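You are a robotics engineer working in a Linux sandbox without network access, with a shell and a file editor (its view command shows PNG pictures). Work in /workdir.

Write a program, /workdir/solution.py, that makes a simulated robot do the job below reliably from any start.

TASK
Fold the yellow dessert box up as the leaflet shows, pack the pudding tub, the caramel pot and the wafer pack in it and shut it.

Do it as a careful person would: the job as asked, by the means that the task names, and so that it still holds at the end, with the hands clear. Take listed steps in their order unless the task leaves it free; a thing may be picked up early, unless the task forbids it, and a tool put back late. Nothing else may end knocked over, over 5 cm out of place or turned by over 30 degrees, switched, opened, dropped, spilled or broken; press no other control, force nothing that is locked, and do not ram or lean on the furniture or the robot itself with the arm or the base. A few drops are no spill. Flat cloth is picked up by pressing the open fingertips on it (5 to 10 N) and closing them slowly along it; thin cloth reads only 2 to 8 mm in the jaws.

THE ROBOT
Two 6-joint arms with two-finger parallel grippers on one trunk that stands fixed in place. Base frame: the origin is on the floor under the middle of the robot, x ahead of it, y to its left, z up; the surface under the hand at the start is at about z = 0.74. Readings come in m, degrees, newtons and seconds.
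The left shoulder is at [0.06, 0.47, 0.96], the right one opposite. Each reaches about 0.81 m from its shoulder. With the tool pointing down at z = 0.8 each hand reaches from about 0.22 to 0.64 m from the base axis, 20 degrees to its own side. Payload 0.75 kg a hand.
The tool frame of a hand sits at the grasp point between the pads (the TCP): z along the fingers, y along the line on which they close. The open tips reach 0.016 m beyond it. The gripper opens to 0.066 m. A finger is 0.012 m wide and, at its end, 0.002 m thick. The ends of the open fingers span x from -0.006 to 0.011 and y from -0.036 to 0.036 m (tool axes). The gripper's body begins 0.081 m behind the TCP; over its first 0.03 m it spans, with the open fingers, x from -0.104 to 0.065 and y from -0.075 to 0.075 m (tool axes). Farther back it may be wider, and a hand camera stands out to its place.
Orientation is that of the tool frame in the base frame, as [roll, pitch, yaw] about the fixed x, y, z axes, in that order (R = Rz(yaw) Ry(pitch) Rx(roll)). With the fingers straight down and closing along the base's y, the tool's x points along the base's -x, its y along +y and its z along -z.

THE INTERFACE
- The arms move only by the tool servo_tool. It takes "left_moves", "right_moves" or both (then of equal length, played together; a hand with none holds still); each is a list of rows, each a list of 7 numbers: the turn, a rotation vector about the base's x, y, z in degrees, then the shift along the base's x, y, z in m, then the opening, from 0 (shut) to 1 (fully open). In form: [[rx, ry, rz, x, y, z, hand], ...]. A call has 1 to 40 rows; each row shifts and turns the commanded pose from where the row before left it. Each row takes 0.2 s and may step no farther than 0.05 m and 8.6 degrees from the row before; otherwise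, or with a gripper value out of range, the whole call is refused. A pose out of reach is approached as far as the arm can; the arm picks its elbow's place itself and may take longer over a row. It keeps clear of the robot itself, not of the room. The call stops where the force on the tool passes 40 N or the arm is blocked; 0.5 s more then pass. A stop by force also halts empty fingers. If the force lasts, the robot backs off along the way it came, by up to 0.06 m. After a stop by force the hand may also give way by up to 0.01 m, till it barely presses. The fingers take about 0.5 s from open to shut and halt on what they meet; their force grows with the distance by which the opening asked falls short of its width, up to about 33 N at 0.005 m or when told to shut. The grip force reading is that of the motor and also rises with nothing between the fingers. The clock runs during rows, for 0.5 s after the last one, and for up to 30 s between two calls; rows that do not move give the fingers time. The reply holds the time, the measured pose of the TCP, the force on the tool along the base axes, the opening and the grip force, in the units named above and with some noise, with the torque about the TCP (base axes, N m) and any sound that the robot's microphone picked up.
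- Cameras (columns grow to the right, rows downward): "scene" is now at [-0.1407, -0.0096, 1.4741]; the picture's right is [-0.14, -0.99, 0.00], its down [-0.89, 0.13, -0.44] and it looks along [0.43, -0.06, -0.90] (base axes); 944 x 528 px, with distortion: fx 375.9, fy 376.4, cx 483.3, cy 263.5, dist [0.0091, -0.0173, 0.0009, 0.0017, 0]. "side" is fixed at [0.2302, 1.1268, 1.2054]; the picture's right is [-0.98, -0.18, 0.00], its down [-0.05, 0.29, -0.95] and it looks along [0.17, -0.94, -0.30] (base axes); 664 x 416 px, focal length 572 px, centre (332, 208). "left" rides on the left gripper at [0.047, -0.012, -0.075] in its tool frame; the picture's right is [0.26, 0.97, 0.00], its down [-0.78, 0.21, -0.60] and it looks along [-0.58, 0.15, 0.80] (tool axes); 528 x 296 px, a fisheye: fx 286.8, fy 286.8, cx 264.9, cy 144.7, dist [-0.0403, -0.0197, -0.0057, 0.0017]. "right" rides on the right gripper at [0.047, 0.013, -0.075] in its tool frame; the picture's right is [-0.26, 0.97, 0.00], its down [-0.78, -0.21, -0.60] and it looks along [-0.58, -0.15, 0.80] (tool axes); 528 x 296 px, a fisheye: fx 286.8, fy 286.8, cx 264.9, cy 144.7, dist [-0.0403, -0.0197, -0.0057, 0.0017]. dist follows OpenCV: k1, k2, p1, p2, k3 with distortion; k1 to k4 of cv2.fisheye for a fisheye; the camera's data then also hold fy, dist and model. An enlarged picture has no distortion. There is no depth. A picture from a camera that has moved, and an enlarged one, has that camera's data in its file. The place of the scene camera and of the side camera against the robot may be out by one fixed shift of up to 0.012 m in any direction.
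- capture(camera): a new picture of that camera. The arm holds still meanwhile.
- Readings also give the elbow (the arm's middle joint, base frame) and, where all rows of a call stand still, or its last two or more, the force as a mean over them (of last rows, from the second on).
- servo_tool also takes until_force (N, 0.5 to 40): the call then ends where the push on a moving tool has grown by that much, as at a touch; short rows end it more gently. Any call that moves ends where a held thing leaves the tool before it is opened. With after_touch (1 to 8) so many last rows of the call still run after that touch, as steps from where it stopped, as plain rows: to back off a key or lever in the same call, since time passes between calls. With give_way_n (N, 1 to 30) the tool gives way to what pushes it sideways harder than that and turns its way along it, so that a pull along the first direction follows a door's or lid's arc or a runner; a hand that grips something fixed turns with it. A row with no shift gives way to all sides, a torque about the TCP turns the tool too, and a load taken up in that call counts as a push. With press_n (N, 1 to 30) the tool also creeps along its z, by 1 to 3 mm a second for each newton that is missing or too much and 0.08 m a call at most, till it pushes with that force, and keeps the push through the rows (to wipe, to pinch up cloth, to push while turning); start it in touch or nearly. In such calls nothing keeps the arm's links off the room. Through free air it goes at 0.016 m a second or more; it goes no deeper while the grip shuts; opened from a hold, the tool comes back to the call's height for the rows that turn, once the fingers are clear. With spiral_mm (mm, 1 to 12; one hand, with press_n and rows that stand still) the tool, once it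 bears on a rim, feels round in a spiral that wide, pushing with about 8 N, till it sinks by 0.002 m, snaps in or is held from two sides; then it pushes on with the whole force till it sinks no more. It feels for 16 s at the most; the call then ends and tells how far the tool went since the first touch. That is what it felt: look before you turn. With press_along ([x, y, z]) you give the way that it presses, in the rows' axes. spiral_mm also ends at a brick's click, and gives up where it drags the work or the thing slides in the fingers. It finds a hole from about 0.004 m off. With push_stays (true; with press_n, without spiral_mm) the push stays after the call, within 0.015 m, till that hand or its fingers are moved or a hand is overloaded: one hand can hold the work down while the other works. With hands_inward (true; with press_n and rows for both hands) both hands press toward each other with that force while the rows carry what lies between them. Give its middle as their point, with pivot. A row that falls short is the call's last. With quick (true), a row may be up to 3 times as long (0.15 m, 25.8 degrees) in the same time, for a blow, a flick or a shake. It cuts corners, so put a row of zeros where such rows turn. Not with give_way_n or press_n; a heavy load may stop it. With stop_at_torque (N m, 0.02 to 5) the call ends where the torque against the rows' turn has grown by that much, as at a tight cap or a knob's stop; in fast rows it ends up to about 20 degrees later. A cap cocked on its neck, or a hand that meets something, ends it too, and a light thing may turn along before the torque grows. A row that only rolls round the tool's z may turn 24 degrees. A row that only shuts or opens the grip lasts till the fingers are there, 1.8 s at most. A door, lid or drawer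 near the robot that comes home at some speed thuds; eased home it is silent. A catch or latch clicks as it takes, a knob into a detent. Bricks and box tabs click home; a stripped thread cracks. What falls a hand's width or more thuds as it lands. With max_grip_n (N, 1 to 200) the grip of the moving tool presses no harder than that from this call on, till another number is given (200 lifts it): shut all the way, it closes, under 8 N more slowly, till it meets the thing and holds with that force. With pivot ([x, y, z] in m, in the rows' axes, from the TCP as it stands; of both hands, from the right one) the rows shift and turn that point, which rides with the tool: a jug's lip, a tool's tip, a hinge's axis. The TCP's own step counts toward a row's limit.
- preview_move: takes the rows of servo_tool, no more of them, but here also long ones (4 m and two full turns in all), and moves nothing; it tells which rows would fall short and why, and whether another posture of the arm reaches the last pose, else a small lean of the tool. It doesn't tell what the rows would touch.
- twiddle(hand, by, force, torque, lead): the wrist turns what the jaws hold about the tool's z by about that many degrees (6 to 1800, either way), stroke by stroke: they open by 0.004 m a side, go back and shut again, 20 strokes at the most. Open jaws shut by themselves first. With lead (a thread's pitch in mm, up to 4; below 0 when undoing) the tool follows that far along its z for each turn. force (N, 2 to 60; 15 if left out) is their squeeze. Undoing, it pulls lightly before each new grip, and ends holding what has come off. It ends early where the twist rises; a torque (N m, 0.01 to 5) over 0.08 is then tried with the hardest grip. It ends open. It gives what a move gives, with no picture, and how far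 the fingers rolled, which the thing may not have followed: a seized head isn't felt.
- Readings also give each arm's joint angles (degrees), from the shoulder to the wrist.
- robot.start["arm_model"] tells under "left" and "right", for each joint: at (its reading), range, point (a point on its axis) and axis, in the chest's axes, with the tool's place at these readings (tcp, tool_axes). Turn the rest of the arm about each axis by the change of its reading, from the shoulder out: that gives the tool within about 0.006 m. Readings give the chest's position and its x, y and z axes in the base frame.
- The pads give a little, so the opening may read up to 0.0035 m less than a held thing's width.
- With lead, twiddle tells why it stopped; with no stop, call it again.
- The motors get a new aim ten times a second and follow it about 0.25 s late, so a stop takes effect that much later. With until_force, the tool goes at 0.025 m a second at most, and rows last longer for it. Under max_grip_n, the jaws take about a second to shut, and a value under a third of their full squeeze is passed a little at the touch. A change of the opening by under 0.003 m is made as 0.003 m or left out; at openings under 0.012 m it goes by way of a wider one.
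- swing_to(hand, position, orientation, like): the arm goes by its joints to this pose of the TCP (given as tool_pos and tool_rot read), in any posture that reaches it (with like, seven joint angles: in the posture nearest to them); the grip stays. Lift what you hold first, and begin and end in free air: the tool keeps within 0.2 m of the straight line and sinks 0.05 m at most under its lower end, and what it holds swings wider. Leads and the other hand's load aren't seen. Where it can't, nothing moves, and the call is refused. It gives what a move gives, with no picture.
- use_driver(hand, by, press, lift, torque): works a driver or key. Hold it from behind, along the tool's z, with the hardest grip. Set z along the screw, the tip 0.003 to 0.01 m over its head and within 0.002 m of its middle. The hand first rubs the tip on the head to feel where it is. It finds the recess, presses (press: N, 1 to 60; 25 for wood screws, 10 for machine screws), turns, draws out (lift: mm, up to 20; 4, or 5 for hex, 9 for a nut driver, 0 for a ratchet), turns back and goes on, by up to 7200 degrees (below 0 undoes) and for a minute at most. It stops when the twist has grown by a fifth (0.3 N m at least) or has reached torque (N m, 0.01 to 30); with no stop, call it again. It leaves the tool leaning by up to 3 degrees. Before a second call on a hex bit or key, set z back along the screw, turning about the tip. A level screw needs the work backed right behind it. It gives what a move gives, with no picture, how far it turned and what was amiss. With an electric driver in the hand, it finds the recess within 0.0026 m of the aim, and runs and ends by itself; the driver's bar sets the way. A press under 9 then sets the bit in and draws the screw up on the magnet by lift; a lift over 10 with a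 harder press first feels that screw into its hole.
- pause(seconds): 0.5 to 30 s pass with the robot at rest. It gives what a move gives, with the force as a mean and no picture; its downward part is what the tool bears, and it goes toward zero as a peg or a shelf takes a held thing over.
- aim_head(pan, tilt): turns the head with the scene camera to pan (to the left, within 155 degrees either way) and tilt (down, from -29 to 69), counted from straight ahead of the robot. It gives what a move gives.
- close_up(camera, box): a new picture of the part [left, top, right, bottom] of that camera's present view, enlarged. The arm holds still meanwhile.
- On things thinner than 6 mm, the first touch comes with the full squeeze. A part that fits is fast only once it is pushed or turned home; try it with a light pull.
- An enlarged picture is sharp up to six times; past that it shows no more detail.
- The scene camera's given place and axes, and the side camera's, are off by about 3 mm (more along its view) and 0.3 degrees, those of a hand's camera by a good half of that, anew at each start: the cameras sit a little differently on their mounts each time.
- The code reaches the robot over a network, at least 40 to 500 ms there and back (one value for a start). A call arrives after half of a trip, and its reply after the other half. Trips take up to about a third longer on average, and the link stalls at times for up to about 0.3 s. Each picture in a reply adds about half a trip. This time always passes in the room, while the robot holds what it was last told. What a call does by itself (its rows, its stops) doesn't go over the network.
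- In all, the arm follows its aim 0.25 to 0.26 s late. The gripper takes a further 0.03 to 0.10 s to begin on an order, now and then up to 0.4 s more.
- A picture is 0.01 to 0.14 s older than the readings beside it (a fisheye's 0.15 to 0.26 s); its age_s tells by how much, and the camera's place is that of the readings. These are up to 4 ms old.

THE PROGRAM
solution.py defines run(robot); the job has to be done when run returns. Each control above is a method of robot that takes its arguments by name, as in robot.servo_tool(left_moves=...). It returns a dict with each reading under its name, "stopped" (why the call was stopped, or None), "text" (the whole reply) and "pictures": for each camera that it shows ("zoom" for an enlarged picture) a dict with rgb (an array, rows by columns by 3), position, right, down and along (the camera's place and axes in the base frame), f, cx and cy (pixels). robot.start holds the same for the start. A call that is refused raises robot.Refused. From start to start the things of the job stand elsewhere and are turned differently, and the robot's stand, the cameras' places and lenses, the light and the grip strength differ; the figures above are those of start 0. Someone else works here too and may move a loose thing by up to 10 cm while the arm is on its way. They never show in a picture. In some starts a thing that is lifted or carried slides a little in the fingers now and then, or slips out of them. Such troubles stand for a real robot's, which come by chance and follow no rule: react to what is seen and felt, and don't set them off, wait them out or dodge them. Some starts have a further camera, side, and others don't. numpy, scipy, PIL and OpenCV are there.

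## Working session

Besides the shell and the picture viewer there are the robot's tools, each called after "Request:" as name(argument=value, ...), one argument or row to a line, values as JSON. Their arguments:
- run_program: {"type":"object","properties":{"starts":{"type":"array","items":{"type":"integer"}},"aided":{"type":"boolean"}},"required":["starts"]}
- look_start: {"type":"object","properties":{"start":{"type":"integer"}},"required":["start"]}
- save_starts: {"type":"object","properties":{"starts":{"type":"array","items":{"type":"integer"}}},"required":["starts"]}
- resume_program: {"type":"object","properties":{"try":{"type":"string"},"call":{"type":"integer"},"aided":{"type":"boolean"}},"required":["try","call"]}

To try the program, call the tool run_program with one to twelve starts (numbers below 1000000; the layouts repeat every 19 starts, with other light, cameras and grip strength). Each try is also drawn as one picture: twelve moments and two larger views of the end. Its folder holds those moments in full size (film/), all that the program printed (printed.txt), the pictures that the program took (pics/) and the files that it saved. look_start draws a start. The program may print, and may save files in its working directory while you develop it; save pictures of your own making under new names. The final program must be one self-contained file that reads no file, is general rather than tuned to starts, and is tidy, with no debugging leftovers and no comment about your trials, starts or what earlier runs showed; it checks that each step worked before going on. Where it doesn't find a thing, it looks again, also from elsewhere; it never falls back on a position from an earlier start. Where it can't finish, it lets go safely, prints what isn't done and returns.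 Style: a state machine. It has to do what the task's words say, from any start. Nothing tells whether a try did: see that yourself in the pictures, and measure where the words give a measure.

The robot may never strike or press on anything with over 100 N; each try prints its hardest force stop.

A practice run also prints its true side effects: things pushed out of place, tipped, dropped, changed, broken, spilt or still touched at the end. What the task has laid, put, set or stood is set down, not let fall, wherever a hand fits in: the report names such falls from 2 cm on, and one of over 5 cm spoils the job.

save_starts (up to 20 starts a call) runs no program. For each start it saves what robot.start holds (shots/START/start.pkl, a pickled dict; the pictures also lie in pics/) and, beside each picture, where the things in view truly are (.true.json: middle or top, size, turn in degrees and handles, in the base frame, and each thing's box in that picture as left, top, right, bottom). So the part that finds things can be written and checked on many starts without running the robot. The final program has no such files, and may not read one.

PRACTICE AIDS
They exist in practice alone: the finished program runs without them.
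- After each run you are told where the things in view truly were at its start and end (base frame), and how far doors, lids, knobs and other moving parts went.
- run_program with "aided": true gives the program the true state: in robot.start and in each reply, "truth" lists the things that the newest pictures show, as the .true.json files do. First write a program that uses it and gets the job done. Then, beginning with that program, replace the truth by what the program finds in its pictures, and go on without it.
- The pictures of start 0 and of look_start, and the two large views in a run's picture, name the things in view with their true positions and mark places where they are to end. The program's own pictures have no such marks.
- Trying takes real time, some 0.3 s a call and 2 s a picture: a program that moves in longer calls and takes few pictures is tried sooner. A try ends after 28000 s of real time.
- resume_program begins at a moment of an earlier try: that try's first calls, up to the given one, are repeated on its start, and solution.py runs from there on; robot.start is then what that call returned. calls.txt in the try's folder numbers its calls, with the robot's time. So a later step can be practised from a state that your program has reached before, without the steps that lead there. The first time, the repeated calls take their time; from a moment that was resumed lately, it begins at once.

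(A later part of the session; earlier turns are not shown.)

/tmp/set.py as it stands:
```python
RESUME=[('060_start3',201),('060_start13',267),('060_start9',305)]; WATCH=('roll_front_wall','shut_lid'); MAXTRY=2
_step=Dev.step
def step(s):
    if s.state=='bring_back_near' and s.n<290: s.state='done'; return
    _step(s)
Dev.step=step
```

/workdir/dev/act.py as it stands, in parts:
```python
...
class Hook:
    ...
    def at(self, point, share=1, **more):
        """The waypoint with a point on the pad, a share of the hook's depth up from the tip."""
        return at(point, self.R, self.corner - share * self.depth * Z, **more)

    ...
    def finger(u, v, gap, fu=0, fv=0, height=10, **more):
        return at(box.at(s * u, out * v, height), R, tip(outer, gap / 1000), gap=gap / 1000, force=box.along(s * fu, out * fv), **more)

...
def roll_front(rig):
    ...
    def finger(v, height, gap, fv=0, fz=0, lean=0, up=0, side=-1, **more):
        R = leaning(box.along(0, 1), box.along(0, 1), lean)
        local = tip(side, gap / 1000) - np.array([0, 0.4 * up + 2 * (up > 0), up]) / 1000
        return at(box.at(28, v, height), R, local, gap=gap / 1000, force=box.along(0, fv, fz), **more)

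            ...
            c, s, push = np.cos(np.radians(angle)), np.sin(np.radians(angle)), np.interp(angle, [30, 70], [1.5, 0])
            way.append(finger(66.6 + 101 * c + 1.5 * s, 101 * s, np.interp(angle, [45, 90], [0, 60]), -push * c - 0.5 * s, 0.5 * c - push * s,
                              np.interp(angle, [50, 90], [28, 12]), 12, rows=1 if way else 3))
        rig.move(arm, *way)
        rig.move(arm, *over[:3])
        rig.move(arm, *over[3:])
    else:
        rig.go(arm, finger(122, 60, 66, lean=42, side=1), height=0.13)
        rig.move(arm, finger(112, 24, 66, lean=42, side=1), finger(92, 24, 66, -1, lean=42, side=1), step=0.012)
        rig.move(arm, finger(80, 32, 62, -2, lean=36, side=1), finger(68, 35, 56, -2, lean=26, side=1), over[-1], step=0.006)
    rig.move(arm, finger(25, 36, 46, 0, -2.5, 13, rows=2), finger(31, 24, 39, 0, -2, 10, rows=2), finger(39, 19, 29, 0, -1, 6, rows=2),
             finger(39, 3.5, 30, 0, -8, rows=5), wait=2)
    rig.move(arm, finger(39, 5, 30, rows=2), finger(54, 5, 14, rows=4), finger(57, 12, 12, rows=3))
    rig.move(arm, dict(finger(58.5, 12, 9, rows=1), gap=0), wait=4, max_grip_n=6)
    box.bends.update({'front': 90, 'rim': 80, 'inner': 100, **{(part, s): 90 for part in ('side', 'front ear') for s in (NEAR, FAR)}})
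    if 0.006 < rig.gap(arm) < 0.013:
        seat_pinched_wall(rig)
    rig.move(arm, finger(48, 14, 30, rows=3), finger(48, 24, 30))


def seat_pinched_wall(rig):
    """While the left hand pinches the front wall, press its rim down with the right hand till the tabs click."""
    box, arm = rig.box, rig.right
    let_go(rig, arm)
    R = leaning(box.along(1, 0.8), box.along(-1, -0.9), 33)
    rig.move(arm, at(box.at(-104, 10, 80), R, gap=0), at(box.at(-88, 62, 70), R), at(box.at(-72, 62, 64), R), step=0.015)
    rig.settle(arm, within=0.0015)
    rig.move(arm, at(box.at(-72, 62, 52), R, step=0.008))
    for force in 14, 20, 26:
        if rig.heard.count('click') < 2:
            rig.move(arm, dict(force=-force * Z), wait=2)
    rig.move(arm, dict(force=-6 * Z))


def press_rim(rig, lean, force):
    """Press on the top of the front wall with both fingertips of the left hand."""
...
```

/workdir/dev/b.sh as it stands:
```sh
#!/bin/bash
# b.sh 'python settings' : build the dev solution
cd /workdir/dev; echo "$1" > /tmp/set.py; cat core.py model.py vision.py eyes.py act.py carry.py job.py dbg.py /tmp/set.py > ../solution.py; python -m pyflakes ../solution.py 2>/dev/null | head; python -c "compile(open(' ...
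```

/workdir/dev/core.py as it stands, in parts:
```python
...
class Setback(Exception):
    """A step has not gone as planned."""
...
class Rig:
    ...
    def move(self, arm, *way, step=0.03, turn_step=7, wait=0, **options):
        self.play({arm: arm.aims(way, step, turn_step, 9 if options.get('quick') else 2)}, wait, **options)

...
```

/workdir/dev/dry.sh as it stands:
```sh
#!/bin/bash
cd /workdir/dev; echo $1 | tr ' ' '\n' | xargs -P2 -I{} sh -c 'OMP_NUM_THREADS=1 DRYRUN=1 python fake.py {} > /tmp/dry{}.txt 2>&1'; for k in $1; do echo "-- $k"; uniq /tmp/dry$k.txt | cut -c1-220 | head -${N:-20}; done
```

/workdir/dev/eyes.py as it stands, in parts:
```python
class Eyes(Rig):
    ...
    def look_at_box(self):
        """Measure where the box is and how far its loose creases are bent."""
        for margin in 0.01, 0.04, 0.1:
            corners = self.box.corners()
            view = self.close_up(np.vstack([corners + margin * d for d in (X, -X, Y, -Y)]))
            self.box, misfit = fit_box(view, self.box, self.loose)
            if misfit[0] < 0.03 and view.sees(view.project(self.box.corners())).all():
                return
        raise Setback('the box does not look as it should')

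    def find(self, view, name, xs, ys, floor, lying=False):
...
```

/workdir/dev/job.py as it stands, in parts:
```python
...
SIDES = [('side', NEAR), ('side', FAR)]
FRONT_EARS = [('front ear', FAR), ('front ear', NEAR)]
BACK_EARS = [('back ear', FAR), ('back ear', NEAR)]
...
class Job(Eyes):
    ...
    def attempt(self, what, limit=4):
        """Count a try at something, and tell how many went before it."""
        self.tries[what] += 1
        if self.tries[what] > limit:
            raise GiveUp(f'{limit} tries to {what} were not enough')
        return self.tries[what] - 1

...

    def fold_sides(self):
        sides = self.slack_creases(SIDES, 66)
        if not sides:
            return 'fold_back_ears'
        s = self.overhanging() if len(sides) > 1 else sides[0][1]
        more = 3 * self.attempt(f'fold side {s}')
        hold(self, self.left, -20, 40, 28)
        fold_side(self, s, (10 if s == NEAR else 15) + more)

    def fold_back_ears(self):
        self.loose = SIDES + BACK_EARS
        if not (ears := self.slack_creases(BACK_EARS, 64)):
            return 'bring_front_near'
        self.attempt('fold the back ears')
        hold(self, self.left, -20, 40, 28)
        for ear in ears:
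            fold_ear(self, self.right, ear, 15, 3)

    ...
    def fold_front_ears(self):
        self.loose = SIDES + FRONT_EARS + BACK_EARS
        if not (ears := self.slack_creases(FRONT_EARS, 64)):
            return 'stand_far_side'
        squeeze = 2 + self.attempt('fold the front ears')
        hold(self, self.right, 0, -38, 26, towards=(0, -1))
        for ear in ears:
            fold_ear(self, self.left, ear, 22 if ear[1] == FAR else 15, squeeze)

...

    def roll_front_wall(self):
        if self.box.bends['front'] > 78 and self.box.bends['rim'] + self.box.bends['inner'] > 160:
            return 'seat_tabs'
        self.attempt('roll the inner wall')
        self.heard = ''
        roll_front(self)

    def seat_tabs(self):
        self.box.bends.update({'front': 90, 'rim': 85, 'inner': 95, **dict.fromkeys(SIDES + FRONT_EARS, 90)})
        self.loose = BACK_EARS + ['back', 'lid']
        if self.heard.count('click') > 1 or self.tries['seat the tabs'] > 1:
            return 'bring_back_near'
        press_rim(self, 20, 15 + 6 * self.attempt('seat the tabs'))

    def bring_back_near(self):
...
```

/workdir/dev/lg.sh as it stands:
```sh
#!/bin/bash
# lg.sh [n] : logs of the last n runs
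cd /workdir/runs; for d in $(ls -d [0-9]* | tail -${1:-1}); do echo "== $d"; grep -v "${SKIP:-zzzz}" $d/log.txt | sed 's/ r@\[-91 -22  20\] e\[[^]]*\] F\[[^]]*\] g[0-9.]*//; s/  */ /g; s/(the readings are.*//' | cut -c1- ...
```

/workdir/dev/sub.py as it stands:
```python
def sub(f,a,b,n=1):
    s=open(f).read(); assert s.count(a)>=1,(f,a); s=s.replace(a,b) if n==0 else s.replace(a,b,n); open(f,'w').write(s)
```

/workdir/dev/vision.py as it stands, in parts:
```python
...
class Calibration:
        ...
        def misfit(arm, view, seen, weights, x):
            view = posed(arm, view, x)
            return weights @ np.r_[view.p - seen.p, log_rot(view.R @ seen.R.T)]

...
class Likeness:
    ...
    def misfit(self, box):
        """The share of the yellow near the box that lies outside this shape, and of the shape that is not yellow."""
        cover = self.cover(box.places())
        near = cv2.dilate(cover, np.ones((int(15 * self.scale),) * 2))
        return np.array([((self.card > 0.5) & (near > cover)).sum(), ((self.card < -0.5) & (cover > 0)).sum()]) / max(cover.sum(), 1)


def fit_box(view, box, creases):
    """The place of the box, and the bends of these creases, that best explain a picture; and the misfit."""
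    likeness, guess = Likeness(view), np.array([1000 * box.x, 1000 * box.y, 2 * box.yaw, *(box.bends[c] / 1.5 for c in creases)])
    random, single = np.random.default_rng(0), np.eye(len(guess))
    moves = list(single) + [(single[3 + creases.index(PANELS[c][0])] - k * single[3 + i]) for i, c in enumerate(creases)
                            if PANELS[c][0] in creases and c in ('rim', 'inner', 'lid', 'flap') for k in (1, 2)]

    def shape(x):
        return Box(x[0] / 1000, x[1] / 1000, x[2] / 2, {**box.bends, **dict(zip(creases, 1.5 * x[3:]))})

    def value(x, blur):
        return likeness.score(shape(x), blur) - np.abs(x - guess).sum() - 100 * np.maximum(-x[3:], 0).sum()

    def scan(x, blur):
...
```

View /tmp/m.png

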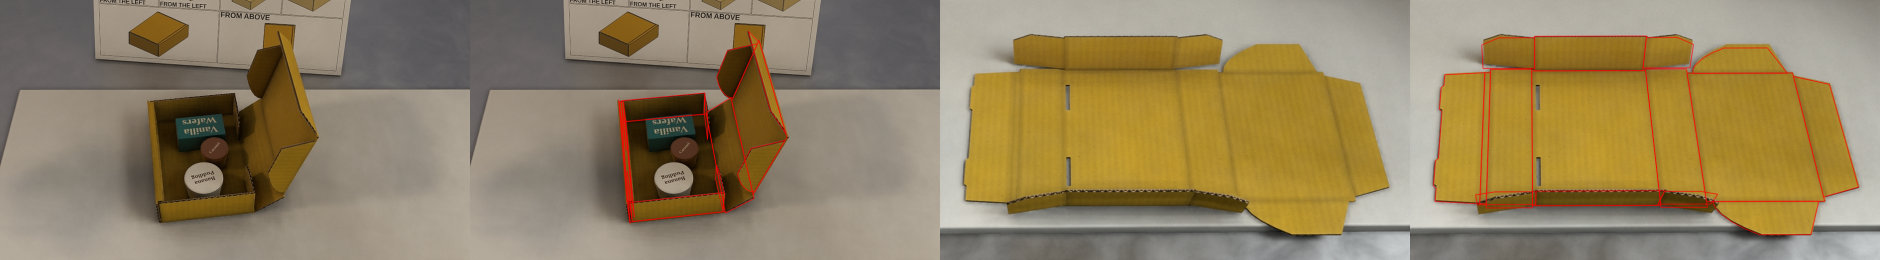

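```bash
cd /workdir/dev; python - <<'E'
from sub import sub
sub('vision.py',"    random, single = np.random.default_rng(0), np.eye(len(guess))\n","    random, single = np.random.default_rng(0), np.eye(len(guess))\n    least = np.array([-20 * ('ear' in c[0]) for c in creases])\n")
sub('vision.py',"100 * np.maximum(-x[3:], 0).sum()","100 * np.maximum(least - x[3:], 0).sum()")
sub('eyes.py',"""                return
        raise Setback('the box does not look as it should')""","""                return
        if misfit[0] > 0.07:
            raise Setback('the box does not look as it should')""")
sub('job.py',"""    def fold_sides(self):
""","""    def fold_sides(self):
        self.loose = SIDES + FRONT_EARS + BACK_EARS
""")
sub('job.py',"""        self.loose = SIDES + BACK_EARS
        if not (ears""","""        if not (ears""")
sub('job.py',"""        self.loose = SIDES + FRONT_EARS + BACK_EARS
        if not (ears""","""        if not (ears""")
sub('job.py',"""    def roll_front_wall(self):
        if self.box.bends['front'] > 78 and self.box.bends['rim'] + self.box.bends['inner'] > 160:
""","""    def is_rolled(self):
        return self.box.bends['front'] > 76 and self.box.bends['rim'] + self.box.bends['inner'] > 150

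    def roll_front_wall(self):
        if self.is_rolled():
""")
sub('job.py',"""        self.box.bends.update({'front': 90, 'rim': 85, 'inner': 95, **dict.fromkeys(SIDES + FRONT_EARS, 90)})
        self.loose = BACK_EARS + ['back', 'lid']
        if self.heard.count('click') > 1 or self.tries['seat the tabs'] > 1:
            return 'bring_back_near'
        press_rim(self, 20, 15 + 6 * self.attempt('seat the tabs'))
""","""        if not self.is_rolled():
            return 'roll_front_wall'
        if self.heard.count('click') > 1 or self.tries['seat the tabs'] > 1:
            self.box.bends.update({'front': 90, 'rim': 85, 'inner': 95, **dict.fromkeys(SIDES + FRONT_EARS, 90)})
            self.loose = BACK_EARS + ['back', 'lid']
            return 'bring_back_near'
        press_rim(self, 20, 15 + 6 * self.attempt('seat the tabs'))
""")
sub('act.py',"""gap=0), wait=4, max_grip_n=6)
""","""gap=0), wait=3)
""")
sub('act.py',"""        seat_pinched_wall(rig)
    rig.move(arm, finger(48, 14, 30, rows=3), finger(48, 24, 30))
""","""        rig.move(arm, dict(rows=2), max_grip_n=6)
        seat_pinched_wall(rig)
    rig.move(arm, finger(38, 16, 60, rows=5), finger(38, 30, 60))
""")
E
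cat > an33.py <<'E'
_f=fit_box
def fit_box(v,g,loose):
    if ('side',1) in loose and g.bends['side',1]+g.bends['side',-1]>40: loose=list(dict.fromkeys(loose+FRONT_EARS+BACK_EARS))
    return _f(v,g,loose)
E
OMP_NUM_THREADS=1 python an32.py '06*,05[3-9]*' an33.py
./b.sh "RESUME=[('060_start3',201),('063_start3',244),('060_start13',267)]; WATCH=('roll_front_wall',); MAXTRY=2; STOP='bring_back_near'"; N=30 PH=42 ./dry.sh "3 13"
```

```text
269 t 2.6741658834719746 d50/90 [0.9 1.8] bad 8
060_13:280 roll_front [1.9 0.3] y-1 T84/52 sc -944 mis [0.6 0.2]
060_3:217 roll_front [0.9 0.3] y-0 T79/51 sc -382 mis [0.4 0.4]
060_9:410 shut_lid [0.7 0.2] y0  sc -538 mis [3.1 6.6]
063_3:244 roll_front [1.9 0.2] y-0 T37/52 I89/55 sc -354 mis [0.6 0.3]
063_3:251 seat_tabs [2.4 6.2] y-2 BEf61/75 BEn47/59 sc 3029 mis [5.1 1. ]
063_3:254 seat_tabs [4.2 2.1] y-1 BEn51/59 sc 4162 mis [4.9 0.3]
063_3:257 seat_tabs [2.6 1.5] y-0 BEn52/59 sc 4536 mis [4.6 0.3]
059_6:257 roll_front [0.6 1.1] y-0 T106/76 sc -211 mis [0.6 0.4]
-- 3
HIT roll_front_wall l:FORCE=1@30,54,19
HIT roll_front_wall r:hand=7@-76,54,65
The box is folded, packed and shut.
done 261 {'seat the tabs': 2}
-- 13
The box is folded, packed and shut.
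done 281 {'seat the tabs': 2}
```

Request:
resume_program(
  try="060_start3",
  call=201,
  aided=true,
)

```text
start 3: the program ran to its end; ended at 544 s after 63 calls; force stops 0; side effects: none; picture: runs/065_start3/film.png
truly, at the start (base frame, m): yellow dessert box middle [0.445, -0.038, 0.757], turned -179.0 degrees; pudding tub middle [0.307, 0.147, 0.772], turned -135.0 degrees; yellow dessert box inside top [0.445, -0.04, 0.759], turned -179.0 degrees; caramel pot middle [0.568, 0.239, 0.772], turned 138.0 degrees; wafer pack middle [0.409, 0.225, 0.772], turned 167.0 degrees; yellow dessert box right side middle [0.329, -0.039, 0.757], turned to 0.0 degrees (shut 90.0, open 0.0); yellow dessert box right back ear middle [0.33, -0.13, 0.757], turned to 0.0 degrees (shut 90.0, open 0.0); yellow dessert box back wall middle [0.446, -0.129, 0.757], turned to -0.0 degrees (shut 90.0, open 0.0); yellow dessert box right front ear middle [0.328, 0.053, 0.757], turned to -0.0 degrees (shut 90.0, open 0.0); white prep board middle [0.445, -0.04, 0.748], turned -89.0 degrees; yellow dessert box right lid wing middle [0.342, -0.218, 0.757], turned to 0.0 degrees (shut 90.0, open 0.0); yellow dessert box front wall middle [0.444, 0.053, 0.757], turned to -0.0 degrees (shut 90.0, open 0.0); yellow dessert box wall top middle [0.444, 0.08, 0.757], turned to -0.0 degrees (shut 90.0, open 0.0); yellow dessert box lid middle [0.447, -0.214, 0.757], turned to 0.0 degrees (shut 90.0, open 0.0); yellow dessert box inner wall middle [0.443, 0.107, 0.757], turned to 0.0 degrees (shut 90.0, open 0.0); yellow dessert box left side middle [0.561, -0.037, 0.757], turned to 0.0 degrees (shut 90.0, open 0.0)
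truly, at the end (base frame, m): yellow dessert box middle [0.37, -0.061, 0.757], turned -176.0 degrees; pudding tub middle [0.317, 0.228, 0.772], turned -136.0 degrees; yellow dessert box inside top [0.37, -0.063, 0.759], turned -176.0 degrees; caramel pot middle [0.568, 0.239, 0.772], turned 138.0 degrees; wafer pack middle [0.409, 0.225, 0.772], turned 167.0 degrees; yellow dessert box lid flap middle [0.389, -0.318, 0.757], turned to 0.0 degrees (shut 90.0, open 0.0); yellow dessert box right lid wing middle [0.279, -0.248, 0.758], turned to 0.0 degrees (shut 90.0, open 0.0); yellow dessert box lid middle [0.383, -0.237, 0.757], turned to -0.0 degrees (shut 90.0, open 0.0); yellow dessert box left lid wing middle [0.487, -0.232, 0.76], turned to 9.4 degrees (shut 90.0, open 0.0); yellow dessert box right back ear middle [0.31, -0.136, 0.781], turned to 75.7 degrees (shut 90.0, open 0.0); yellow dessert box back wall middle [0.377, -0.152, 0.757], turned to 0.0 degrees (shut 90.0, open 0.0); yellow dessert box left back ear middle [0.441, -0.126, 0.782], turned to 75.3 degrees (shut 90.0, open 0.0); yellow dessert box right side middle [0.279, -0.068, 0.782], turned to 90.5 degrees (shut 90.0, open 0.0)
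truly, parts that move: yellow dessert box right side turns from 90 (shut) to 0 (open) degrees: 0 at the start, 0 to 90.6 on the way, 90.5 at the end; yellow dessert box right back ear turns from 90 (shut) to 0 (open) degrees: 0 at the start, 0 to 75.7 on the way, 75.7 at the end; yellow dessert box back wall turns from 90 (shut) to 0 (open) degrees: -0 at the start, -0 to 0.7 on the way, 0 at the end; yellow dessert box right front ear turns from 90 (shut) to 0 (open) degrees: -0 at the start, -0 to 91.5 on the way, 89.6 at the end; yellow dessert box right lid wing turns from 90 (shut) to 0 (open) degrees: 0 at the start, 0 to 0 on the way, 0 at the end; yellow dessert box front wall turns from 90 (shut) to 0 (open) degrees: -0 at the start, -0 to 90.7 on the way, 89.5 at the end; yellow dessert box wall top turns from 90 (shut) to 0 (open) degrees: -0 at the start, -0 to 96.4 on the way, 80.9 at the end; yellow dessert box lid turns from 90 (shut) to 0 (open) degrees: 0 at the start, 0 to 0 on the way, -0 at the end
The box is folded, packed and shut.
done 264 {}
```

Request:
resume_program(
  try="060_start13",
  call=267,
  aided=true,
)

```text
start 13: the program ran to its end; ended at 723 s after 45 calls; force stops 0; side effects: none; picture: runs/066_start13/film.png
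truly, at the start (base frame, m): yellow dessert box middle [0.45, -0.278, 0.757], turned 180.0 degrees; pudding tub middle [0.402, 0.113, 0.772], turned -178.0 degrees; yellow dessert box inside top [0.45, -0.28, 0.759], turned 180.0 degrees; caramel pot middle [0.507, 0.073, 0.772], turned -94.0 degrees; wafer pack middle [0.548, 0.0, 0.772], turned -50.0 degrees; yellow dessert box back wall middle [0.45, -0.369, 0.757], turned to -0.0 degrees (shut 90.0, open 0.0); yellow dessert box right side middle [0.334, -0.278, 0.757], turned to 0.0 degrees (shut 90.0, open 0.0); white prep board middle [0.45, -0.28, 0.748], turned -90.0 degrees; yellow dessert box right back ear middle [0.335, -0.369, 0.757], turned to 0.0 degrees (shut 90.0, open 0.0); yellow dessert box front wall middle [0.45, -0.188, 0.757], turned to -0.0 degrees (shut 90.0, open 0.0); yellow dessert box right front ear middle [0.334, -0.186, 0.757], turned to -0.0 degrees (shut 90.0, open 0.0); yellow dessert box wall top middle [0.45, -0.16, 0.757], turned to -0.0 degrees (shut 90.0, open 0.0); yellow dessert box lid middle [0.45, -0.455, 0.757], turned to 0.0 degrees (shut 90.0, open 0.0); yellow dessert box left side middle [0.566, -0.278, 0.757], turned to 0.0 degrees (shut 90.0, open 0.0); yellow dessert box right lid wing middle [0.345, -0.457, 0.757], turned to 0.0 degrees (shut 90.0, open 0.0); yellow dessert box left back ear middle [0.565, -0.369, 0.757], turned to 0.0 degrees (shut 90.0, open 0.0)
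truly, at the end (base frame, m): yellow dessert box middle [0.393, -0.05, 0.757], turned -179.0 degrees; pudding tub middle [0.406, 0.206, 0.756], turned -177.0 degrees; yellow dessert box inside top [0.393, -0.052, 0.759], turned -179.0 degrees; caramel pot middle [0.506, 0.2, 0.756], turned -94.0 degrees; wafer pack middle [0.555, 0.268, 0.756], turned -50.0 degrees; yellow dessert box lid flap middle [0.398, -0.307, 0.757], turned to 0.0 degrees (shut 90.0, open 0.0); yellow dessert box right lid wing middle [0.292, -0.231, 0.758], turned to 0.1 degrees (shut 90.0, open 0.0); white prep board middle [0.45, -0.28, 0.748], turned -90.0 degrees; yellow dessert box lid middle [0.396, -0.226, 0.757], turned to 0.0 degrees (shut 90.0, open 0.0); yellow dessert box left lid wing middle [0.501, -0.228, 0.761], turned to 9.7 degrees (shut 90.0, open 0.0); yellow dessert box right back ear middle [0.325, -0.119, 0.786], turned to 79.9 degrees (shut 90.0, open 0.0); yellow dessert box back wall middle [0.395, -0.141, 0.757], turned to -0.0 degrees (shut 90.0, open 0.0); yellow dessert box left back ear middle [0.465, -0.118, 0.786], turned to 77.2 degrees (shut 90.0, open 0.0); yellow dessert box right side middle [0.297, -0.052, 0.781], turned to 79.0 degrees (shut 90.0, open 0.0); yellow dessert box wall top middle [0.392, 0.047, 0.798], turned to 33.5 degrees (shut 90.0, open 0.0); yellow dessert box inner wall middle [0.392, 0.028, 0.814], turned to 62.6 degrees (shut 90.0, open 0.0)
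truly, parts that move: yellow dessert box back wall turns from 90 (shut) to 0 (open) degrees: -0 at the start, -0.3 to 2.2 on the way, -0 at the end; yellow dessert box right side turns from 90 (shut) to 0 (open) degrees: 0 at the start, -0.3 to 146.9 on the way, 79 at the end; yellow dessert box right back ear turns from 90 (shut) to 0 (open) degrees: 0 at the start, -27.9 to 152 on the way, 79.9 at the end; yellow dessert box front wall turns from 90 (shut) to 0 (open) degrees: -0 at the start, -0 to 90.9 on the way, 50.4 at the end; yellow dessert box right front ear turns from 90 (shut) to 0 (open) degrees: -0 at the start, -27.9 to 142.8 on the way, 78.4 at the end; yellow dessert box wall top turns from 90 (shut) to 0 (open) degrees: -0 at the start, -0 to 96.6 on the way, 33.5 at the end; yellow dessert box lid turns from 90 (shut) to 0 (open) degrees: 0 at the start, -0.1 to 3 on the way, 0 at the end; yellow dessert box left side turns from 90 (shut) to 0 (open) degrees: 0 at the start, 0 to 145.2 on the way, 78.3 at the end
Not done: roll front wall and all that follows (2 tries to roll the inner wall were not enough).
roll_front_wall 312 {'roll the inner wall': 3}
```

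```bash
cd /workdir/dev; ./lg.sh 2
```

```text
== 065_start3
[201] raise_front_wall 0.387 -0.053 0.2 Sn=76 Sf=73 FEf=71 FEn=74 BEf=75 BEn=75 F=39 T=6/0 I=3
 hand: pud(0.321,0.203) s0.78 d[0.9 0.8] moved[1. 0.8]
[222] clear_space 0.387 -0.053 0.2 Sn=76 Sf=73 FEf=70 FEn=74 BEf=75 BEn=75 F=39 T=6/0 I=3
 .227 r@[-92 -22 20] e[-3 0 -3] F[-6 -6 5] g2.0 box 0.382 -0.051 1 F42 T0 I0 Sn89 FEn86 BEn76 BEf75
 .229 r@[-92 -22 20] e[-3 0 -4] F[-4 -3 14] g2.0 box 0.382 -0.051 1 F42 T0 I0 Sn89 FEn86 BEn76 BEf75
 .232 l@[ 28 102 82] e[5 1 0] F[-5 7 1] g59.3 r@[-92 -22 20] e[-2 0 -4] F[-2 -1 16] g2.0 box 0.383 -0.052 1 F86 T4 I4 Sn89 FEn89 BEn76 Sf70 FEf88
 .234 l@[28 65 70] e[ 7 5 -2] F[-10 15 2] g65.3 r@[-92 -22 20] e[-2 -1 -4] F[-1 -2 17] g2.2 box 0.383 -0.054 0 F91 T35 I13 Sn90 FEn92 BEn76 Sf71 FEf102
 .236 l@[28 47 43] e[8 4 1] F[-5 7 4] g49.8 r@[-92 -22 20] e[-2 -1 -4] F[-2 -2 16] g2.2 box 0.383 -0.054 0 F91 T80 I11 Sn89 FEn90 BEn76 Sf88 FEf106 BEf75
 .238 l@[28 54 3] e[2 1 0] F[ 6 -5 12] g29.6 r@[-92 -22 20] e[-2 -1 -4] F[-1 -2 16] g2.0 box 0.383 -0.052 2 F89 T96 I60 Sn90 FEn90 BEn76 Sf90 FEf90 BEf75
 .240 l@[28 63 12] e[ 1 -1 -4] F[ 15 -20 -6] g13.4 r@[-92 -22 20] e[-3 0 -4] F[-1 -2 16] g2.0 box 0.383 -0.051 2 F90 T70 I104 Sn90 FEn90 BEn76 Sf89 FEf90 BEf75
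 .242 l@[28 63 12] e[ 2 1 -4] F[ 11 -15 -6] g8.3 r@[-92 -22 20] e[-2 -1 -5] F[-2 -2 17] g2.0 box 0.383 -0.052 1 F90 T70 I110 Sn90 FEn90 BEn76 Sf88 FEf90 BEf75
 .244 l@[28 63 12] e[ 2 1 -4] F[ 10 -15 -6] g9.0 r@[-92 -22 20] e[-2 -1 -5] F[-1 -2 17] g2.0 box 0.383 -0.052 2 F90 T71 I109 Sn91 FEn90 BEn76 Sf88 FEf90 BEf75
 .246 l@[28 63 12] e[ 2 2 -4] F[ 5 -6 -5] g9.0 r@[-92 -40 61] e[ 0 -1 -4] F[ 6 6 -4] g30.1 box 0.383 -0.051 1 F90 T71 I109 Sn91 FEn90 BEn76 Sf88 FEf90 BEf75
 .249 l@[28 63 12] e[ 3 2 -1] F[ 3 -5 -2] g8.8 r@[-72 62 64] e[-2 0 -5] F[-3 -7 3] g0.0 box 0.383 -0.051 1 F90 T71 I109 Sn90 FEn90 BEn76 Sf88 FEf90 BEf75
 .254 l@[28 63 12] e[3 1 0] F[ 4 -5 -3] g9.0 r@[-72 62 52] e[1 1 4] F[-1 -2 4] g0.0 box 0.384 -0.051 1 F90 T71 I109 Sn90 FEn90 BEn76 Sf88 FEf90 BEf75
 ~ 255 click, click
 .256 l@[28 63 12] e[ 2 0 -1] F[ 10 -14 -5] g9.0 r@[-72 62 52] e[ 0 -1 2] F[ 1 1 14] g0.0 box 0.383 -0.052 1 F90 T80 I101 Sn90 FEn90 BEn76 Sf89 FEf90 BEf75
 .258 l@[28 63 12] e[ 2 0 -1] F[ 10 -13 -4] g9.0 r@[-72 62 52] e[ 0 -1 2] F[-3 -3 10] g0.0 box 0.383 -0.052 1 F90 T80 I101 Sn90 FEn90 BEn76 Sf89 FEf90 BEf75
 .260 l@[28 68 30] e[ 1 0 -3] F[ 3 -6 -5] g59.7 r@[-72 62 52] e[ 0 -2 0] F[-2 0 9] g0.0 box 0.381 -0.053 2 F90 T80 I99 Sn90 FEn90 BEn76 Sf89 FEf90 BEf75
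 .262 l@[28 68 75] e[2 0 0] F[-2 2 -5] g59.7 r@[-90 46 90] e[ 1 -1 2] F[ 4 10 -4] g29.6 box 0.370 -0.061 4 F90 T81 I98 Sn90 FEn90 BEn76 Sf89 FEf90 BEf75
[263] roll_front_wall 0.371 -0.062 3.8 Sn=90 Sf=88 FEf=90 FEn=90 BEf=74 BEn=75 F=87 T=80 I=107
END done 264 179
== 066_start13
[267] roll_front_wall 0.393 -0.056 -0.7 Sn=82 Sf=83 FEf=91 FEn=83 BEf=77 BEn=80 F=50 T=59/51 I=55
 .271 r@[-92 -22 20] e[0 3 0] F[-4 -7 4] g2.0 box 0.389 -0.053 0 F50 T51 I60 Sn90 FEn87 BEn80 FEf81 BEf77
 .273 r@[-92 -22 20] e[ 0 3 -1] F[-1 -1 13] g2.0 box 0.389 -0.053 0 F50 T51 I60 Sn89 FEn86 BEn80 FEf81 BEf77
 .276 l@[28 67 46] e[-1 -4 -2] F[-8 7 3] g66.0 r@[-92 -22 20] e[ 0 3 -1] F[ 0 0 15] g2.0 box 0.389 -0.052 0 F50 T51 I60 Sn89 FEn86 BEn80 Sf83 FEf81 BEf77
 .278 l@[28 47 43] e[ 4 8 -9] F[-11 14 2] g52.8 r@[-92 -22 20] e[ 0 2 -1] F[-1 0 15] g2.0 box 0.390 -0.054 0 F68 T47 I57 Sn89 FEn88 BEn80 Sf81 FEf89 BEf77
 .280 l@[20 64 3] e[ 9 -1 6] F[-1 3 13] g41.9 r@[-92 -22 20] e[ 0 2 -1] F[ 0 0 15] g2.0 box 0.390 -0.054 0 F67 T23 I91 Sn89 FEn88 BEn80 Sf86 FEf86 BEf77
 .282 l@[24 68 12] e[ 2 -1 -3] F[ 15 -20 -4] g41.3 r@[-92 -22 20] e[ 0 2 -1] F[-1 0 14] g2.0 box 0.389 -0.051 1 F66 T22 I94 Sn90 FEn88 BEn80 Sf86 FEf86 BEf77
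 .284 l@[24 68 12] e[ 2 -1 -2] F[ 12 -17 -4] g41.3 r@[-92 -22 20] e[-1 2 -1] F[ 0 1 15] g2.0 box 0.388 -0.051 1 F66 T22 I94 Sn90 FEn88 BEn80 Sf86 FEf86 BEf77
 .286 l@[26 71 30] e[-1 4 -9] F[ 1 -2 -4] g60.1 r@[-92 -22 20] e[-1 2 -1] F[ 0 0 14] g2.0 box 0.388 -0.051 1 F51 T37 I63 Sn89 FEn86 BEn80 Sf79 FEf78 BEf77
 .288 l@[22 75 74] e[ 0 2 -7] F[ 0 -1 -4] g60.1 r@[-91 -40 61] e[ 0 1 -1] F[ 5 7 -4] g30.4 box 0.390 -0.051 1 F50 T37 I63 Sn79 FEn78 BEn80 Sf78 FEf78 BEf77
[289] roll_front_wall 0.396 -0.053 0.0 d[2.2 0.2] Sn=77 Sf=80 FEf=90 FEn=82 BEf=76 BEn=79 F=50 T=42/37 I=63
> roll the inner wall 1
 .293 r@[-92 -22 20] e[-1 2 0] F[-5 -5 4] g2.0 box 0.391 -0.051 1 F49 T38 I62 Sn89 FEn87 BEn80 FEf77 BEf77
 .295 r@[-92 -22 20] e[-1 2 0] F[-4 -4 16] g2.0 box 0.391 -0.050 1 F49 T38 I62 Sn89 FEn86 BEn80 FEf77 BEf77
 .298 l@[28 67 46] e[-2 -3 -2] F[-7 6 4] g66.0 r@[-92 -22 20] e[0 2 0] F[-1 -2 17] g2.0 box 0.392 -0.050 1 F51 T43 I61 Sn89 FEn86 BEn80 Sf78 FEf78 BEf77
 .300 l@[28 47 43] e[ 6 7 -8] F[2 1 2] g51.8 r@[-92 -22 20] e[0 2 0] F[-1 -2 16] g2.0 box 0.392 -0.051 1 F70 T41 I56 Sn89 FEn88 BEn80 Sf78 FEf90 BEf77
 .302 l@[21 63 3] e[14 12 2] F[-7 14 16] g37.0 r@[-92 -22 20] e[0 2 0] F[-2 -2 17] g2.0 box 0.392 -0.051 1 F54 T31 I75 Sn89 FEn87 BEn80 Sf79 FEf80 BEf77
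 .304 l@[25 67 12] e[ 8 7 -6] F[ 17 -18 0] g37.0 r@[-92 -22 20] e[0 2 0] F[-1 -1 17] g2.0 box 0.392 -0.051 1 F55 T29 I75 Sn89 FEn87 BEn80 Sf78 FEf80 BEf77
 .306 l@[25 67 12] e[ 8 7 -6] F[ 14 -14 0] g37.0 r@[-92 -22 20] e[0 2 0] F[-1 -3 17] g2.0 box 0.392 -0.051 1 F56 T29 I75 Sn89 FEn87 BEn80 Sf78 FEf80 BEf77
 .308 l@[26 70 30] e[ 4 5 -8] F[ 10 -12 -5] g60.4 r@[-92 -22 20] e[0 2 0] F[-2 -2 16] g2.0 box 0.392 -0.051 1 F51 T34 I63 Sn89 FEn86 BEn80 Sf78 FEf78 BEf77
 .310 l@[23 75 74] e[ 4 4 -5] F[ 9 -10 -2] g60.4 r@[-91 -40 61] e[-1 1 -1] F[ 4 7 -4] g30.0 box 0.393 -0.050 1 F50 T34 I63 Sn79 FEn78 BEn80 Sf78 FEf78 BEf77
[311] roll_front_wall 0.398 -0.052 0.5 Sn=79 Sf=78 FEf=95 FEn=98 BEf=76 BEn=80 F=50 T=41/34 I=54/63
END roll_front_wall 312 175
```

```bash
cd /workdir/dev; python - <<'E'
from sub import sub
sub('act.py',"""        rig.move(arm, finger(112, 24, 66, lean=42, side=1), finger(92, 24, 66, -1, lean=42, side=1), step=0.012)
        rig.move(arm, finger(80, 32, 62, -2, lean=36, side=1), finger(68, 35, 56, -2, lean=26, side=1), over[-1], step=0.006)
""","""        way = (112, 26, 66, 0), (92, 28, 66, -1.5), (78, 36, 66, -2.8), (68, 39, 66, -3.2)
        rig.move(arm, *[finger(*point, lean=42, side=1) for point in way], step=0.008, wait=3)
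        rig.move(arm, finger(68, 39, 52, -3.2, lean=30, side=1, rows=4), finger(68, 38, 45, -3, lean=16, side=1, rows=5), wait=1)
""")
sub('act.py',"""    rig.move(arm, dict(force=-6 * Z))


def press_rim""","""    rig.move(arm, dict(force=0 * Z, rows=3), at(box.at(-80, 55, 80), R))


def press_rim""")
E
./b.sh "RESUME=[('060_start3',201),('063_start3',244),('060_start13',267)]; WATCH=('roll_front_wall',); MAXTRY=2; STOP='bring_back_near'"; N=30 PH=42 ./dry.sh "3 13"
```

```text
-- 3
HIT roll_front_wall l:FORCE=1@30,54,19
The box is folded, packed and shut.
done 261 {'seat the tabs': 2}
-- 13
The box is folded, packed and shut.
done 281 {'seat the tabs': 2}
```

```bash
cd /workdir/dev; python - <<'E'
from sub import sub
sub('act.py',"""gap=0), wait=3)
    box.bends.update({'front'""","""gap=0), wait=6)
    box.bends.update({'front'""")
E
./b.sh "RESUME=[('060_start3',201),('063_start3',244),('060_start13',267)]; WATCH=('roll_front_wall',); MAXTRY=2; STOP='bring_back_near'"; N=30 PH=42 ./dry.sh "13"
```

```text
-- 13
The box is folded, packed and shut.
done 281 {'seat the tabs': 2}
```

Request:
resume_program(
  try="060_start13",
  call=267,
  aided=true,
)

```text
start 13: the program ran to its end; ended at 751 s after 59 calls; force stops 0; side effects: none; picture: runs/067_start13/film.png
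truly, at the start (base frame, m): yellow dessert box middle [0.45, -0.278, 0.757], turned 180.0 degrees; pudding tub middle [0.402, 0.113, 0.772], turned -178.0 degrees; yellow dessert box inside top [0.45, -0.28, 0.759], turned 180.0 degrees; caramel pot middle [0.507, 0.073, 0.772], turned -94.0 degrees; wafer pack middle [0.548, 0.0, 0.772], turned -50.0 degrees; yellow dessert box back wall middle [0.45, -0.369, 0.757], turned to -0.0 degrees (shut 90.0, open 0.0); yellow dessert box right side middle [0.334, -0.278, 0.757], turned to 0.0 degrees (shut 90.0, open 0.0); white prep board middle [0.45, -0.28, 0.748], turned -90.0 degrees; yellow dessert box right back ear middle [0.335, -0.369, 0.757], turned to 0.0 degrees (shut 90.0, open 0.0); yellow dessert box front wall middle [0.45, -0.188, 0.757], turned to -0.0 degrees (shut 90.0, open 0.0); yellow dessert box right front ear middle [0.334, -0.186, 0.757], turned to -0.0 degrees (shut 90.0, open 0.0); yellow dessert box wall top middle [0.45, -0.16, 0.757], turned to -0.0 degrees (shut 90.0, open 0.0); yellow dessert box lid middle [0.45, -0.455, 0.757], turned to 0.0 degrees (shut 90.0, open 0.0); yellow dessert box left side middle [0.566, -0.278, 0.757], turned to 0.0 degrees (shut 90.0, open 0.0); yellow dessert box right lid wing middle [0.345, -0.457, 0.757], turned to 0.0 degrees (shut 90.0, open 0.0); yellow dessert box left back ear middle [0.565, -0.369, 0.757], turned to 0.0 degrees (shut 90.0, open 0.0)
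truly, at the end (base frame, m): yellow dessert box middle [0.392, -0.045, 0.758], turned -179.0 degrees; pudding tub middle [0.406, 0.206, 0.756], turned -177.0 degrees; yellow dessert box inside top [0.392, -0.047, 0.759], turned -179.0 degrees; caramel pot middle [0.506, 0.2, 0.756], turned -94.0 degrees; wafer pack middle [0.555, 0.268, 0.756], turned -50.0 degrees; yellow dessert box lid flap middle [0.397, -0.302, 0.757], turned to 0.0 degrees (shut 90.0, open 0.0); white prep board middle [0.45, -0.28, 0.748], turned -90.0 degrees; yellow dessert box right lid wing middle [0.29, -0.226, 0.758], turned to 0.2 degrees (shut 90.0, open 0.0); yellow dessert box lid middle [0.395, -0.221, 0.757], turned to 0.0 degrees (shut 90.0, open 0.0); yellow dessert box left lid wing middle [0.5, -0.222, 0.761], turned to 9.7 degrees (shut 90.0, open 0.0); yellow dessert box right back ear middle [0.328, -0.114, 0.781], turned to 79.9 degrees (shut 90.0, open 0.0); yellow dessert box back wall middle [0.393, -0.136, 0.758], turned to -0.0 degrees (shut 90.0, open 0.0); yellow dessert box left back ear middle [0.459, -0.113, 0.782], turned to 77.2 degrees (shut 90.0, open 0.0); yellow dessert box right side middle [0.3, -0.047, 0.782], turned to 90.1 degrees (shut 90.0, open 0.0)
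truly, parts that move: yellow dessert box back wall turns from 90 (shut) to 0 (open) degrees: -0 at the start, -0 to 0.5 on the way, -0 at the end; yellow dessert box right side turns from 90 (shut) to 0 (open) degrees: 0 at the start, 0 to 90.3 on the way, 90.1 at the end; yellow dessert box right back ear turns from 90 (shut) to 0 (open) degrees: 0 at the start, 0 to 79.9 on the way, 79.9 at the end; yellow dessert box front wall turns from 90 (shut) to 0 (open) degrees: -0 at the start, -0 to 90.5 on the way, 89.5 at the end; yellow dessert box right front ear turns from 90 (shut) to 0 (open) degrees: -0 at the start, -0 to 90 on the way, 89.6 at the end; yellow dessert box wall top turns from 90 (shut) to 0 (open) degrees: -0 at the start, -0 to 79.9 on the way, 79.6 at the end; yellow dessert box lid turns from 90 (shut) to 0 (open) degrees: 0 at the start, 0 to 0 on the way, 0 at the end; yellow dessert box left side turns from 90 (shut) to 0 (open) degrees: 0 at the start, 0 to 88.8 on the way, 88.8 at the end
The box is folded, packed and shut.
done 326 {'roll the inner wall': 2}
```

```bash
cd /workdir/dev; ./lg.sh 1
```

```text
== 067_start13
[267] roll_front_wall 0.393 -0.056 -0.7 Sn=82 Sf=83 FEf=91 FEn=83 BEf=77 BEn=80 F=50 T=59/51 I=55
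 .271 r@[-92 -22 20] e[0 2 0] F[-4 -6 4] g2.0 box 0.388 -0.054 0 F50 T51 I60 Sn90 FEn87 BEn80 FEf81 BEf77
 .273 r@[-92 -22 20] e[0 3 0] F[-1 -1 14] g2.0 box 0.388 -0.054 0 F50 T51 I60 Sn89 FEn87 BEn80 FEf81 BEf77
 .276 l@[28 43 61] e[-1 -2 -3] F[-8 13 2] g66.0 r@[-92 -22 20] e[ 0 1 -1] F[ 0 -2 16] g2.0 box 0.389 -0.056 -1 F90 T47 I57 Sn90 FEn90 BEn80 Sf83 FEf95 BEf77
 .278 l@[28 46 44] e[-1 -3 -1] F[-8 15 2] g46.2 r@[-92 -22 20] e[ 0 1 -1] F[-2 -2 17] g2.0 box 0.390 -0.056 -1 F90 T47 I61 Sn89 FEn90 BEn80 Sf84 FEf94 BEf77
 .280 l@[20 64 3] e[ 1 -5 0] F[ 4 -8 10] g29.4 r@[-92 -22 20] e[ 0 2 -1] F[ 1 0 14] g2.0 box 0.388 -0.051 2 F88 T54 I98 Sn89 FEn90 BEn80 Sf86 FEf89 BEf77
 .282 l@[24 68 12] e[-6 -7 -8] F[ 14 -23 -7] g26.1 r@[-92 -22 20] e[ 0 2 -2] F[-1 1 14] g2.0 box 0.387 -0.049 3 F89 T50 I106 Sn90 FEn90 BEn80 Sf87 FEf89 BEf77
 .284 l@[24 68 12] e[-6 -6 -7] F[ 12 -20 -8] g25.7 r@[-92 -22 20] e[ 0 2 -2] F[-1 2 14] g2.0 box 0.387 -0.049 3 F89 T50 I106 Sn90 FEn90 BEn80 Sf87 FEf89 BEf77
 .286 l@[26 71 30] e[-3 -1 -6] F[ 4 -6 -4] g59.7 r@[-92 -22 20] e[-1 2 -2] F[ 0 0 15] g2.0 box 0.386 -0.048 4 F53 T51 I61 Sn89 FEn87 BEn80 Sf84 FEf83 BEf77
 .288 l@[22 75 74] e[ 2 3 -7] F[ 12 -14 -2] g59.7 r@[-91 -40 61] e[0 0 0] F[ 4 6 -5] g30.4 box 0.390 -0.051 1 F51 T51 I60 Sn83 FEn82 BEn80 Sf83 FEf82 BEf77
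[289] roll_front_wall 0.396 -0.052 0.3 Sn=81 Sf=85 FEf=90 FEn=90 BEf=76 BEn=79 F=52 T=79/51 I=32
> roll the inner wall 1
 .293 r@[-92 -22 20] e[-2 2 0] F[-3 -4 2] g2.0 box 0.390 -0.051 1 F51 T51 I60 Sn89 FEn87 BEn80 FEf82 BEf77
 .295 r@[-92 -22 20] e[-1 2 -1] F[-3 -3 16] g2.0 box 0.391 -0.051 1 F51 T51 I60 Sn90 FEn87 BEn80 FEf82 BEf77
 .298 l@[28 43 61] e[-2 -2 -4] F[-8 12 3] g66.0 r@[-92 -22 20] e[-1 1 -1] F[-1 0 18] g2.0 box 0.392 -0.052 0 F90 T47 I57 Sn90 FEn90 BEn80 Sf83 FEf95 BEf77
 .300 l@[28 46 44] e[-2 -3 -2] F[-12 18 2] g46.5 r@[-92 -22 20] e[ 0 2 -1] F[ 0 -1 18] g2.0 box 0.392 -0.053 0 F90 T47 I61 Sn90 FEn90 BEn80 Sf84 FEf94 BEf77
 .302 l@[22 62 3] e[ 2 -3 -1] F[-7 10 10] g29.4 r@[-92 -22 20] e[ 0 1 -1] F[ 0 -1 15] g2.0 box 0.391 -0.048 3 F88 T60 I98 Sn89 FEn90 BEn80 Sf87 FEf89 BEf77
 .304 l@[26 66 12] e[-2 -3 -8] F[ 15 -20 -8] g13.9 r@[-92 -22 20] e[-1 2 -1] F[ 0 0 14] g2.0 box 0.391 -0.049 3 F89 T71 I104 Sn90 FEn90 BEn80 Sf88 FEf90 BEf77
 .306 l@[26 66 12] e[-2 -1 -7] F[ 13 -18 -7] g8.6 r@[-92 -22 20] e[-1 2 -1] F[ 0 1 14] g2.0 box 0.391 -0.049 2 F90 T71 I109 Sn90 FEn90 BEn80 Sf88 FEf90 BEf77
 .308 l@[26 66 12] e[-2 0 -6] F[-4 1 -6] g9.2 r@[-92 -22 20] e[-1 2 -1] F[ 0 0 14] g2.0 box 0.391 -0.048 3 F90 T71 I109 Sn90 FEn90 BEn80 Sf88 FEf90 BEf77
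 .310 l@[26 66 12] e[ 0 2 -7] F[ 14 -17 -5] g8.9 r@[-92 -40 61] e[-2 2 -1] F[ 4 8 -5] g29.7 box 0.391 -0.046 1 F90 T72 I108 Sn90 FEn90 BEn80 Sf88 FEf90 BEf77
 .313 l@[26 66 12] e[ 0 1 -4] F[ 10 -11 -4] g8.9 r@[-72 62 64] e[-1 2 -1] F[-4 -8 2] g0.0 box 0.392 -0.045 1 F90 T72 I108 Sn90 FEn90 BEn80 Sf88 FEf90 BEf77
 .316 l@[26 66 12] e[ 1 2 -5] F[ 7 -9 -4] g8.9 r@[-72 62 52] e[2 1 3] F[1 3 4] g0.0 box 0.392 -0.046 1 F90 T72 I108 Sn90 FEn90 BEn80 Sf88 FEf90 BEf77
 ~ 317 click, click
 .318 l@[26 66 12] e[ 1 2 -4] F[ 7 -9 -5] g8.9 r@[-72 62 52] e[1 0 1] F[ 0 1 16] g0.0 box 0.392 -0.046 1 F90 T80 I101 Sn90 FEn90 BEn80 Sf89 FEf90 BEf77
 .320 l@[26 66 12] e[ 0 1 -4] F[ 6 -8 -3] g8.9 r@[-80 55 80] e[ 1 0 -1] F[ 4 9 -4] g0.0 box 0.392 -0.046 1 F90 T80 I100 Sn90 FEn90 BEn80 Sf89 FEf90 BEf77
 .322 l@[27 69 30] e[-1 3 -7] F[ 2 -3 -4] g60.1 r@[-80 55 80] e[ 1 -1 -1] F[ 4 8 -4] g0.0 box 0.392 -0.045 1 F90 T80 I99 Sn90 FEn90 BEn80 Sf89 FEf90 BEf77
 .324 l@[23 74 74] e[ 0 2 -6] F[-2 1 -4] g60.1 r@[-98 39 118] e[ 1 -1 0] F[ 4 9 -3] g30.4 box 0.392 -0.045 1 F90 T80 I99 Sn90 FEn90 BEn80 Sf89 FEf90 BEf77
[325] roll_front_wall 0.397 -0.047 0.5 Sn=89 Sf=90 FEf=90 FEn=90 BEf=77 BEn=80 F=88 T=83 I=106
END done 326 220
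```

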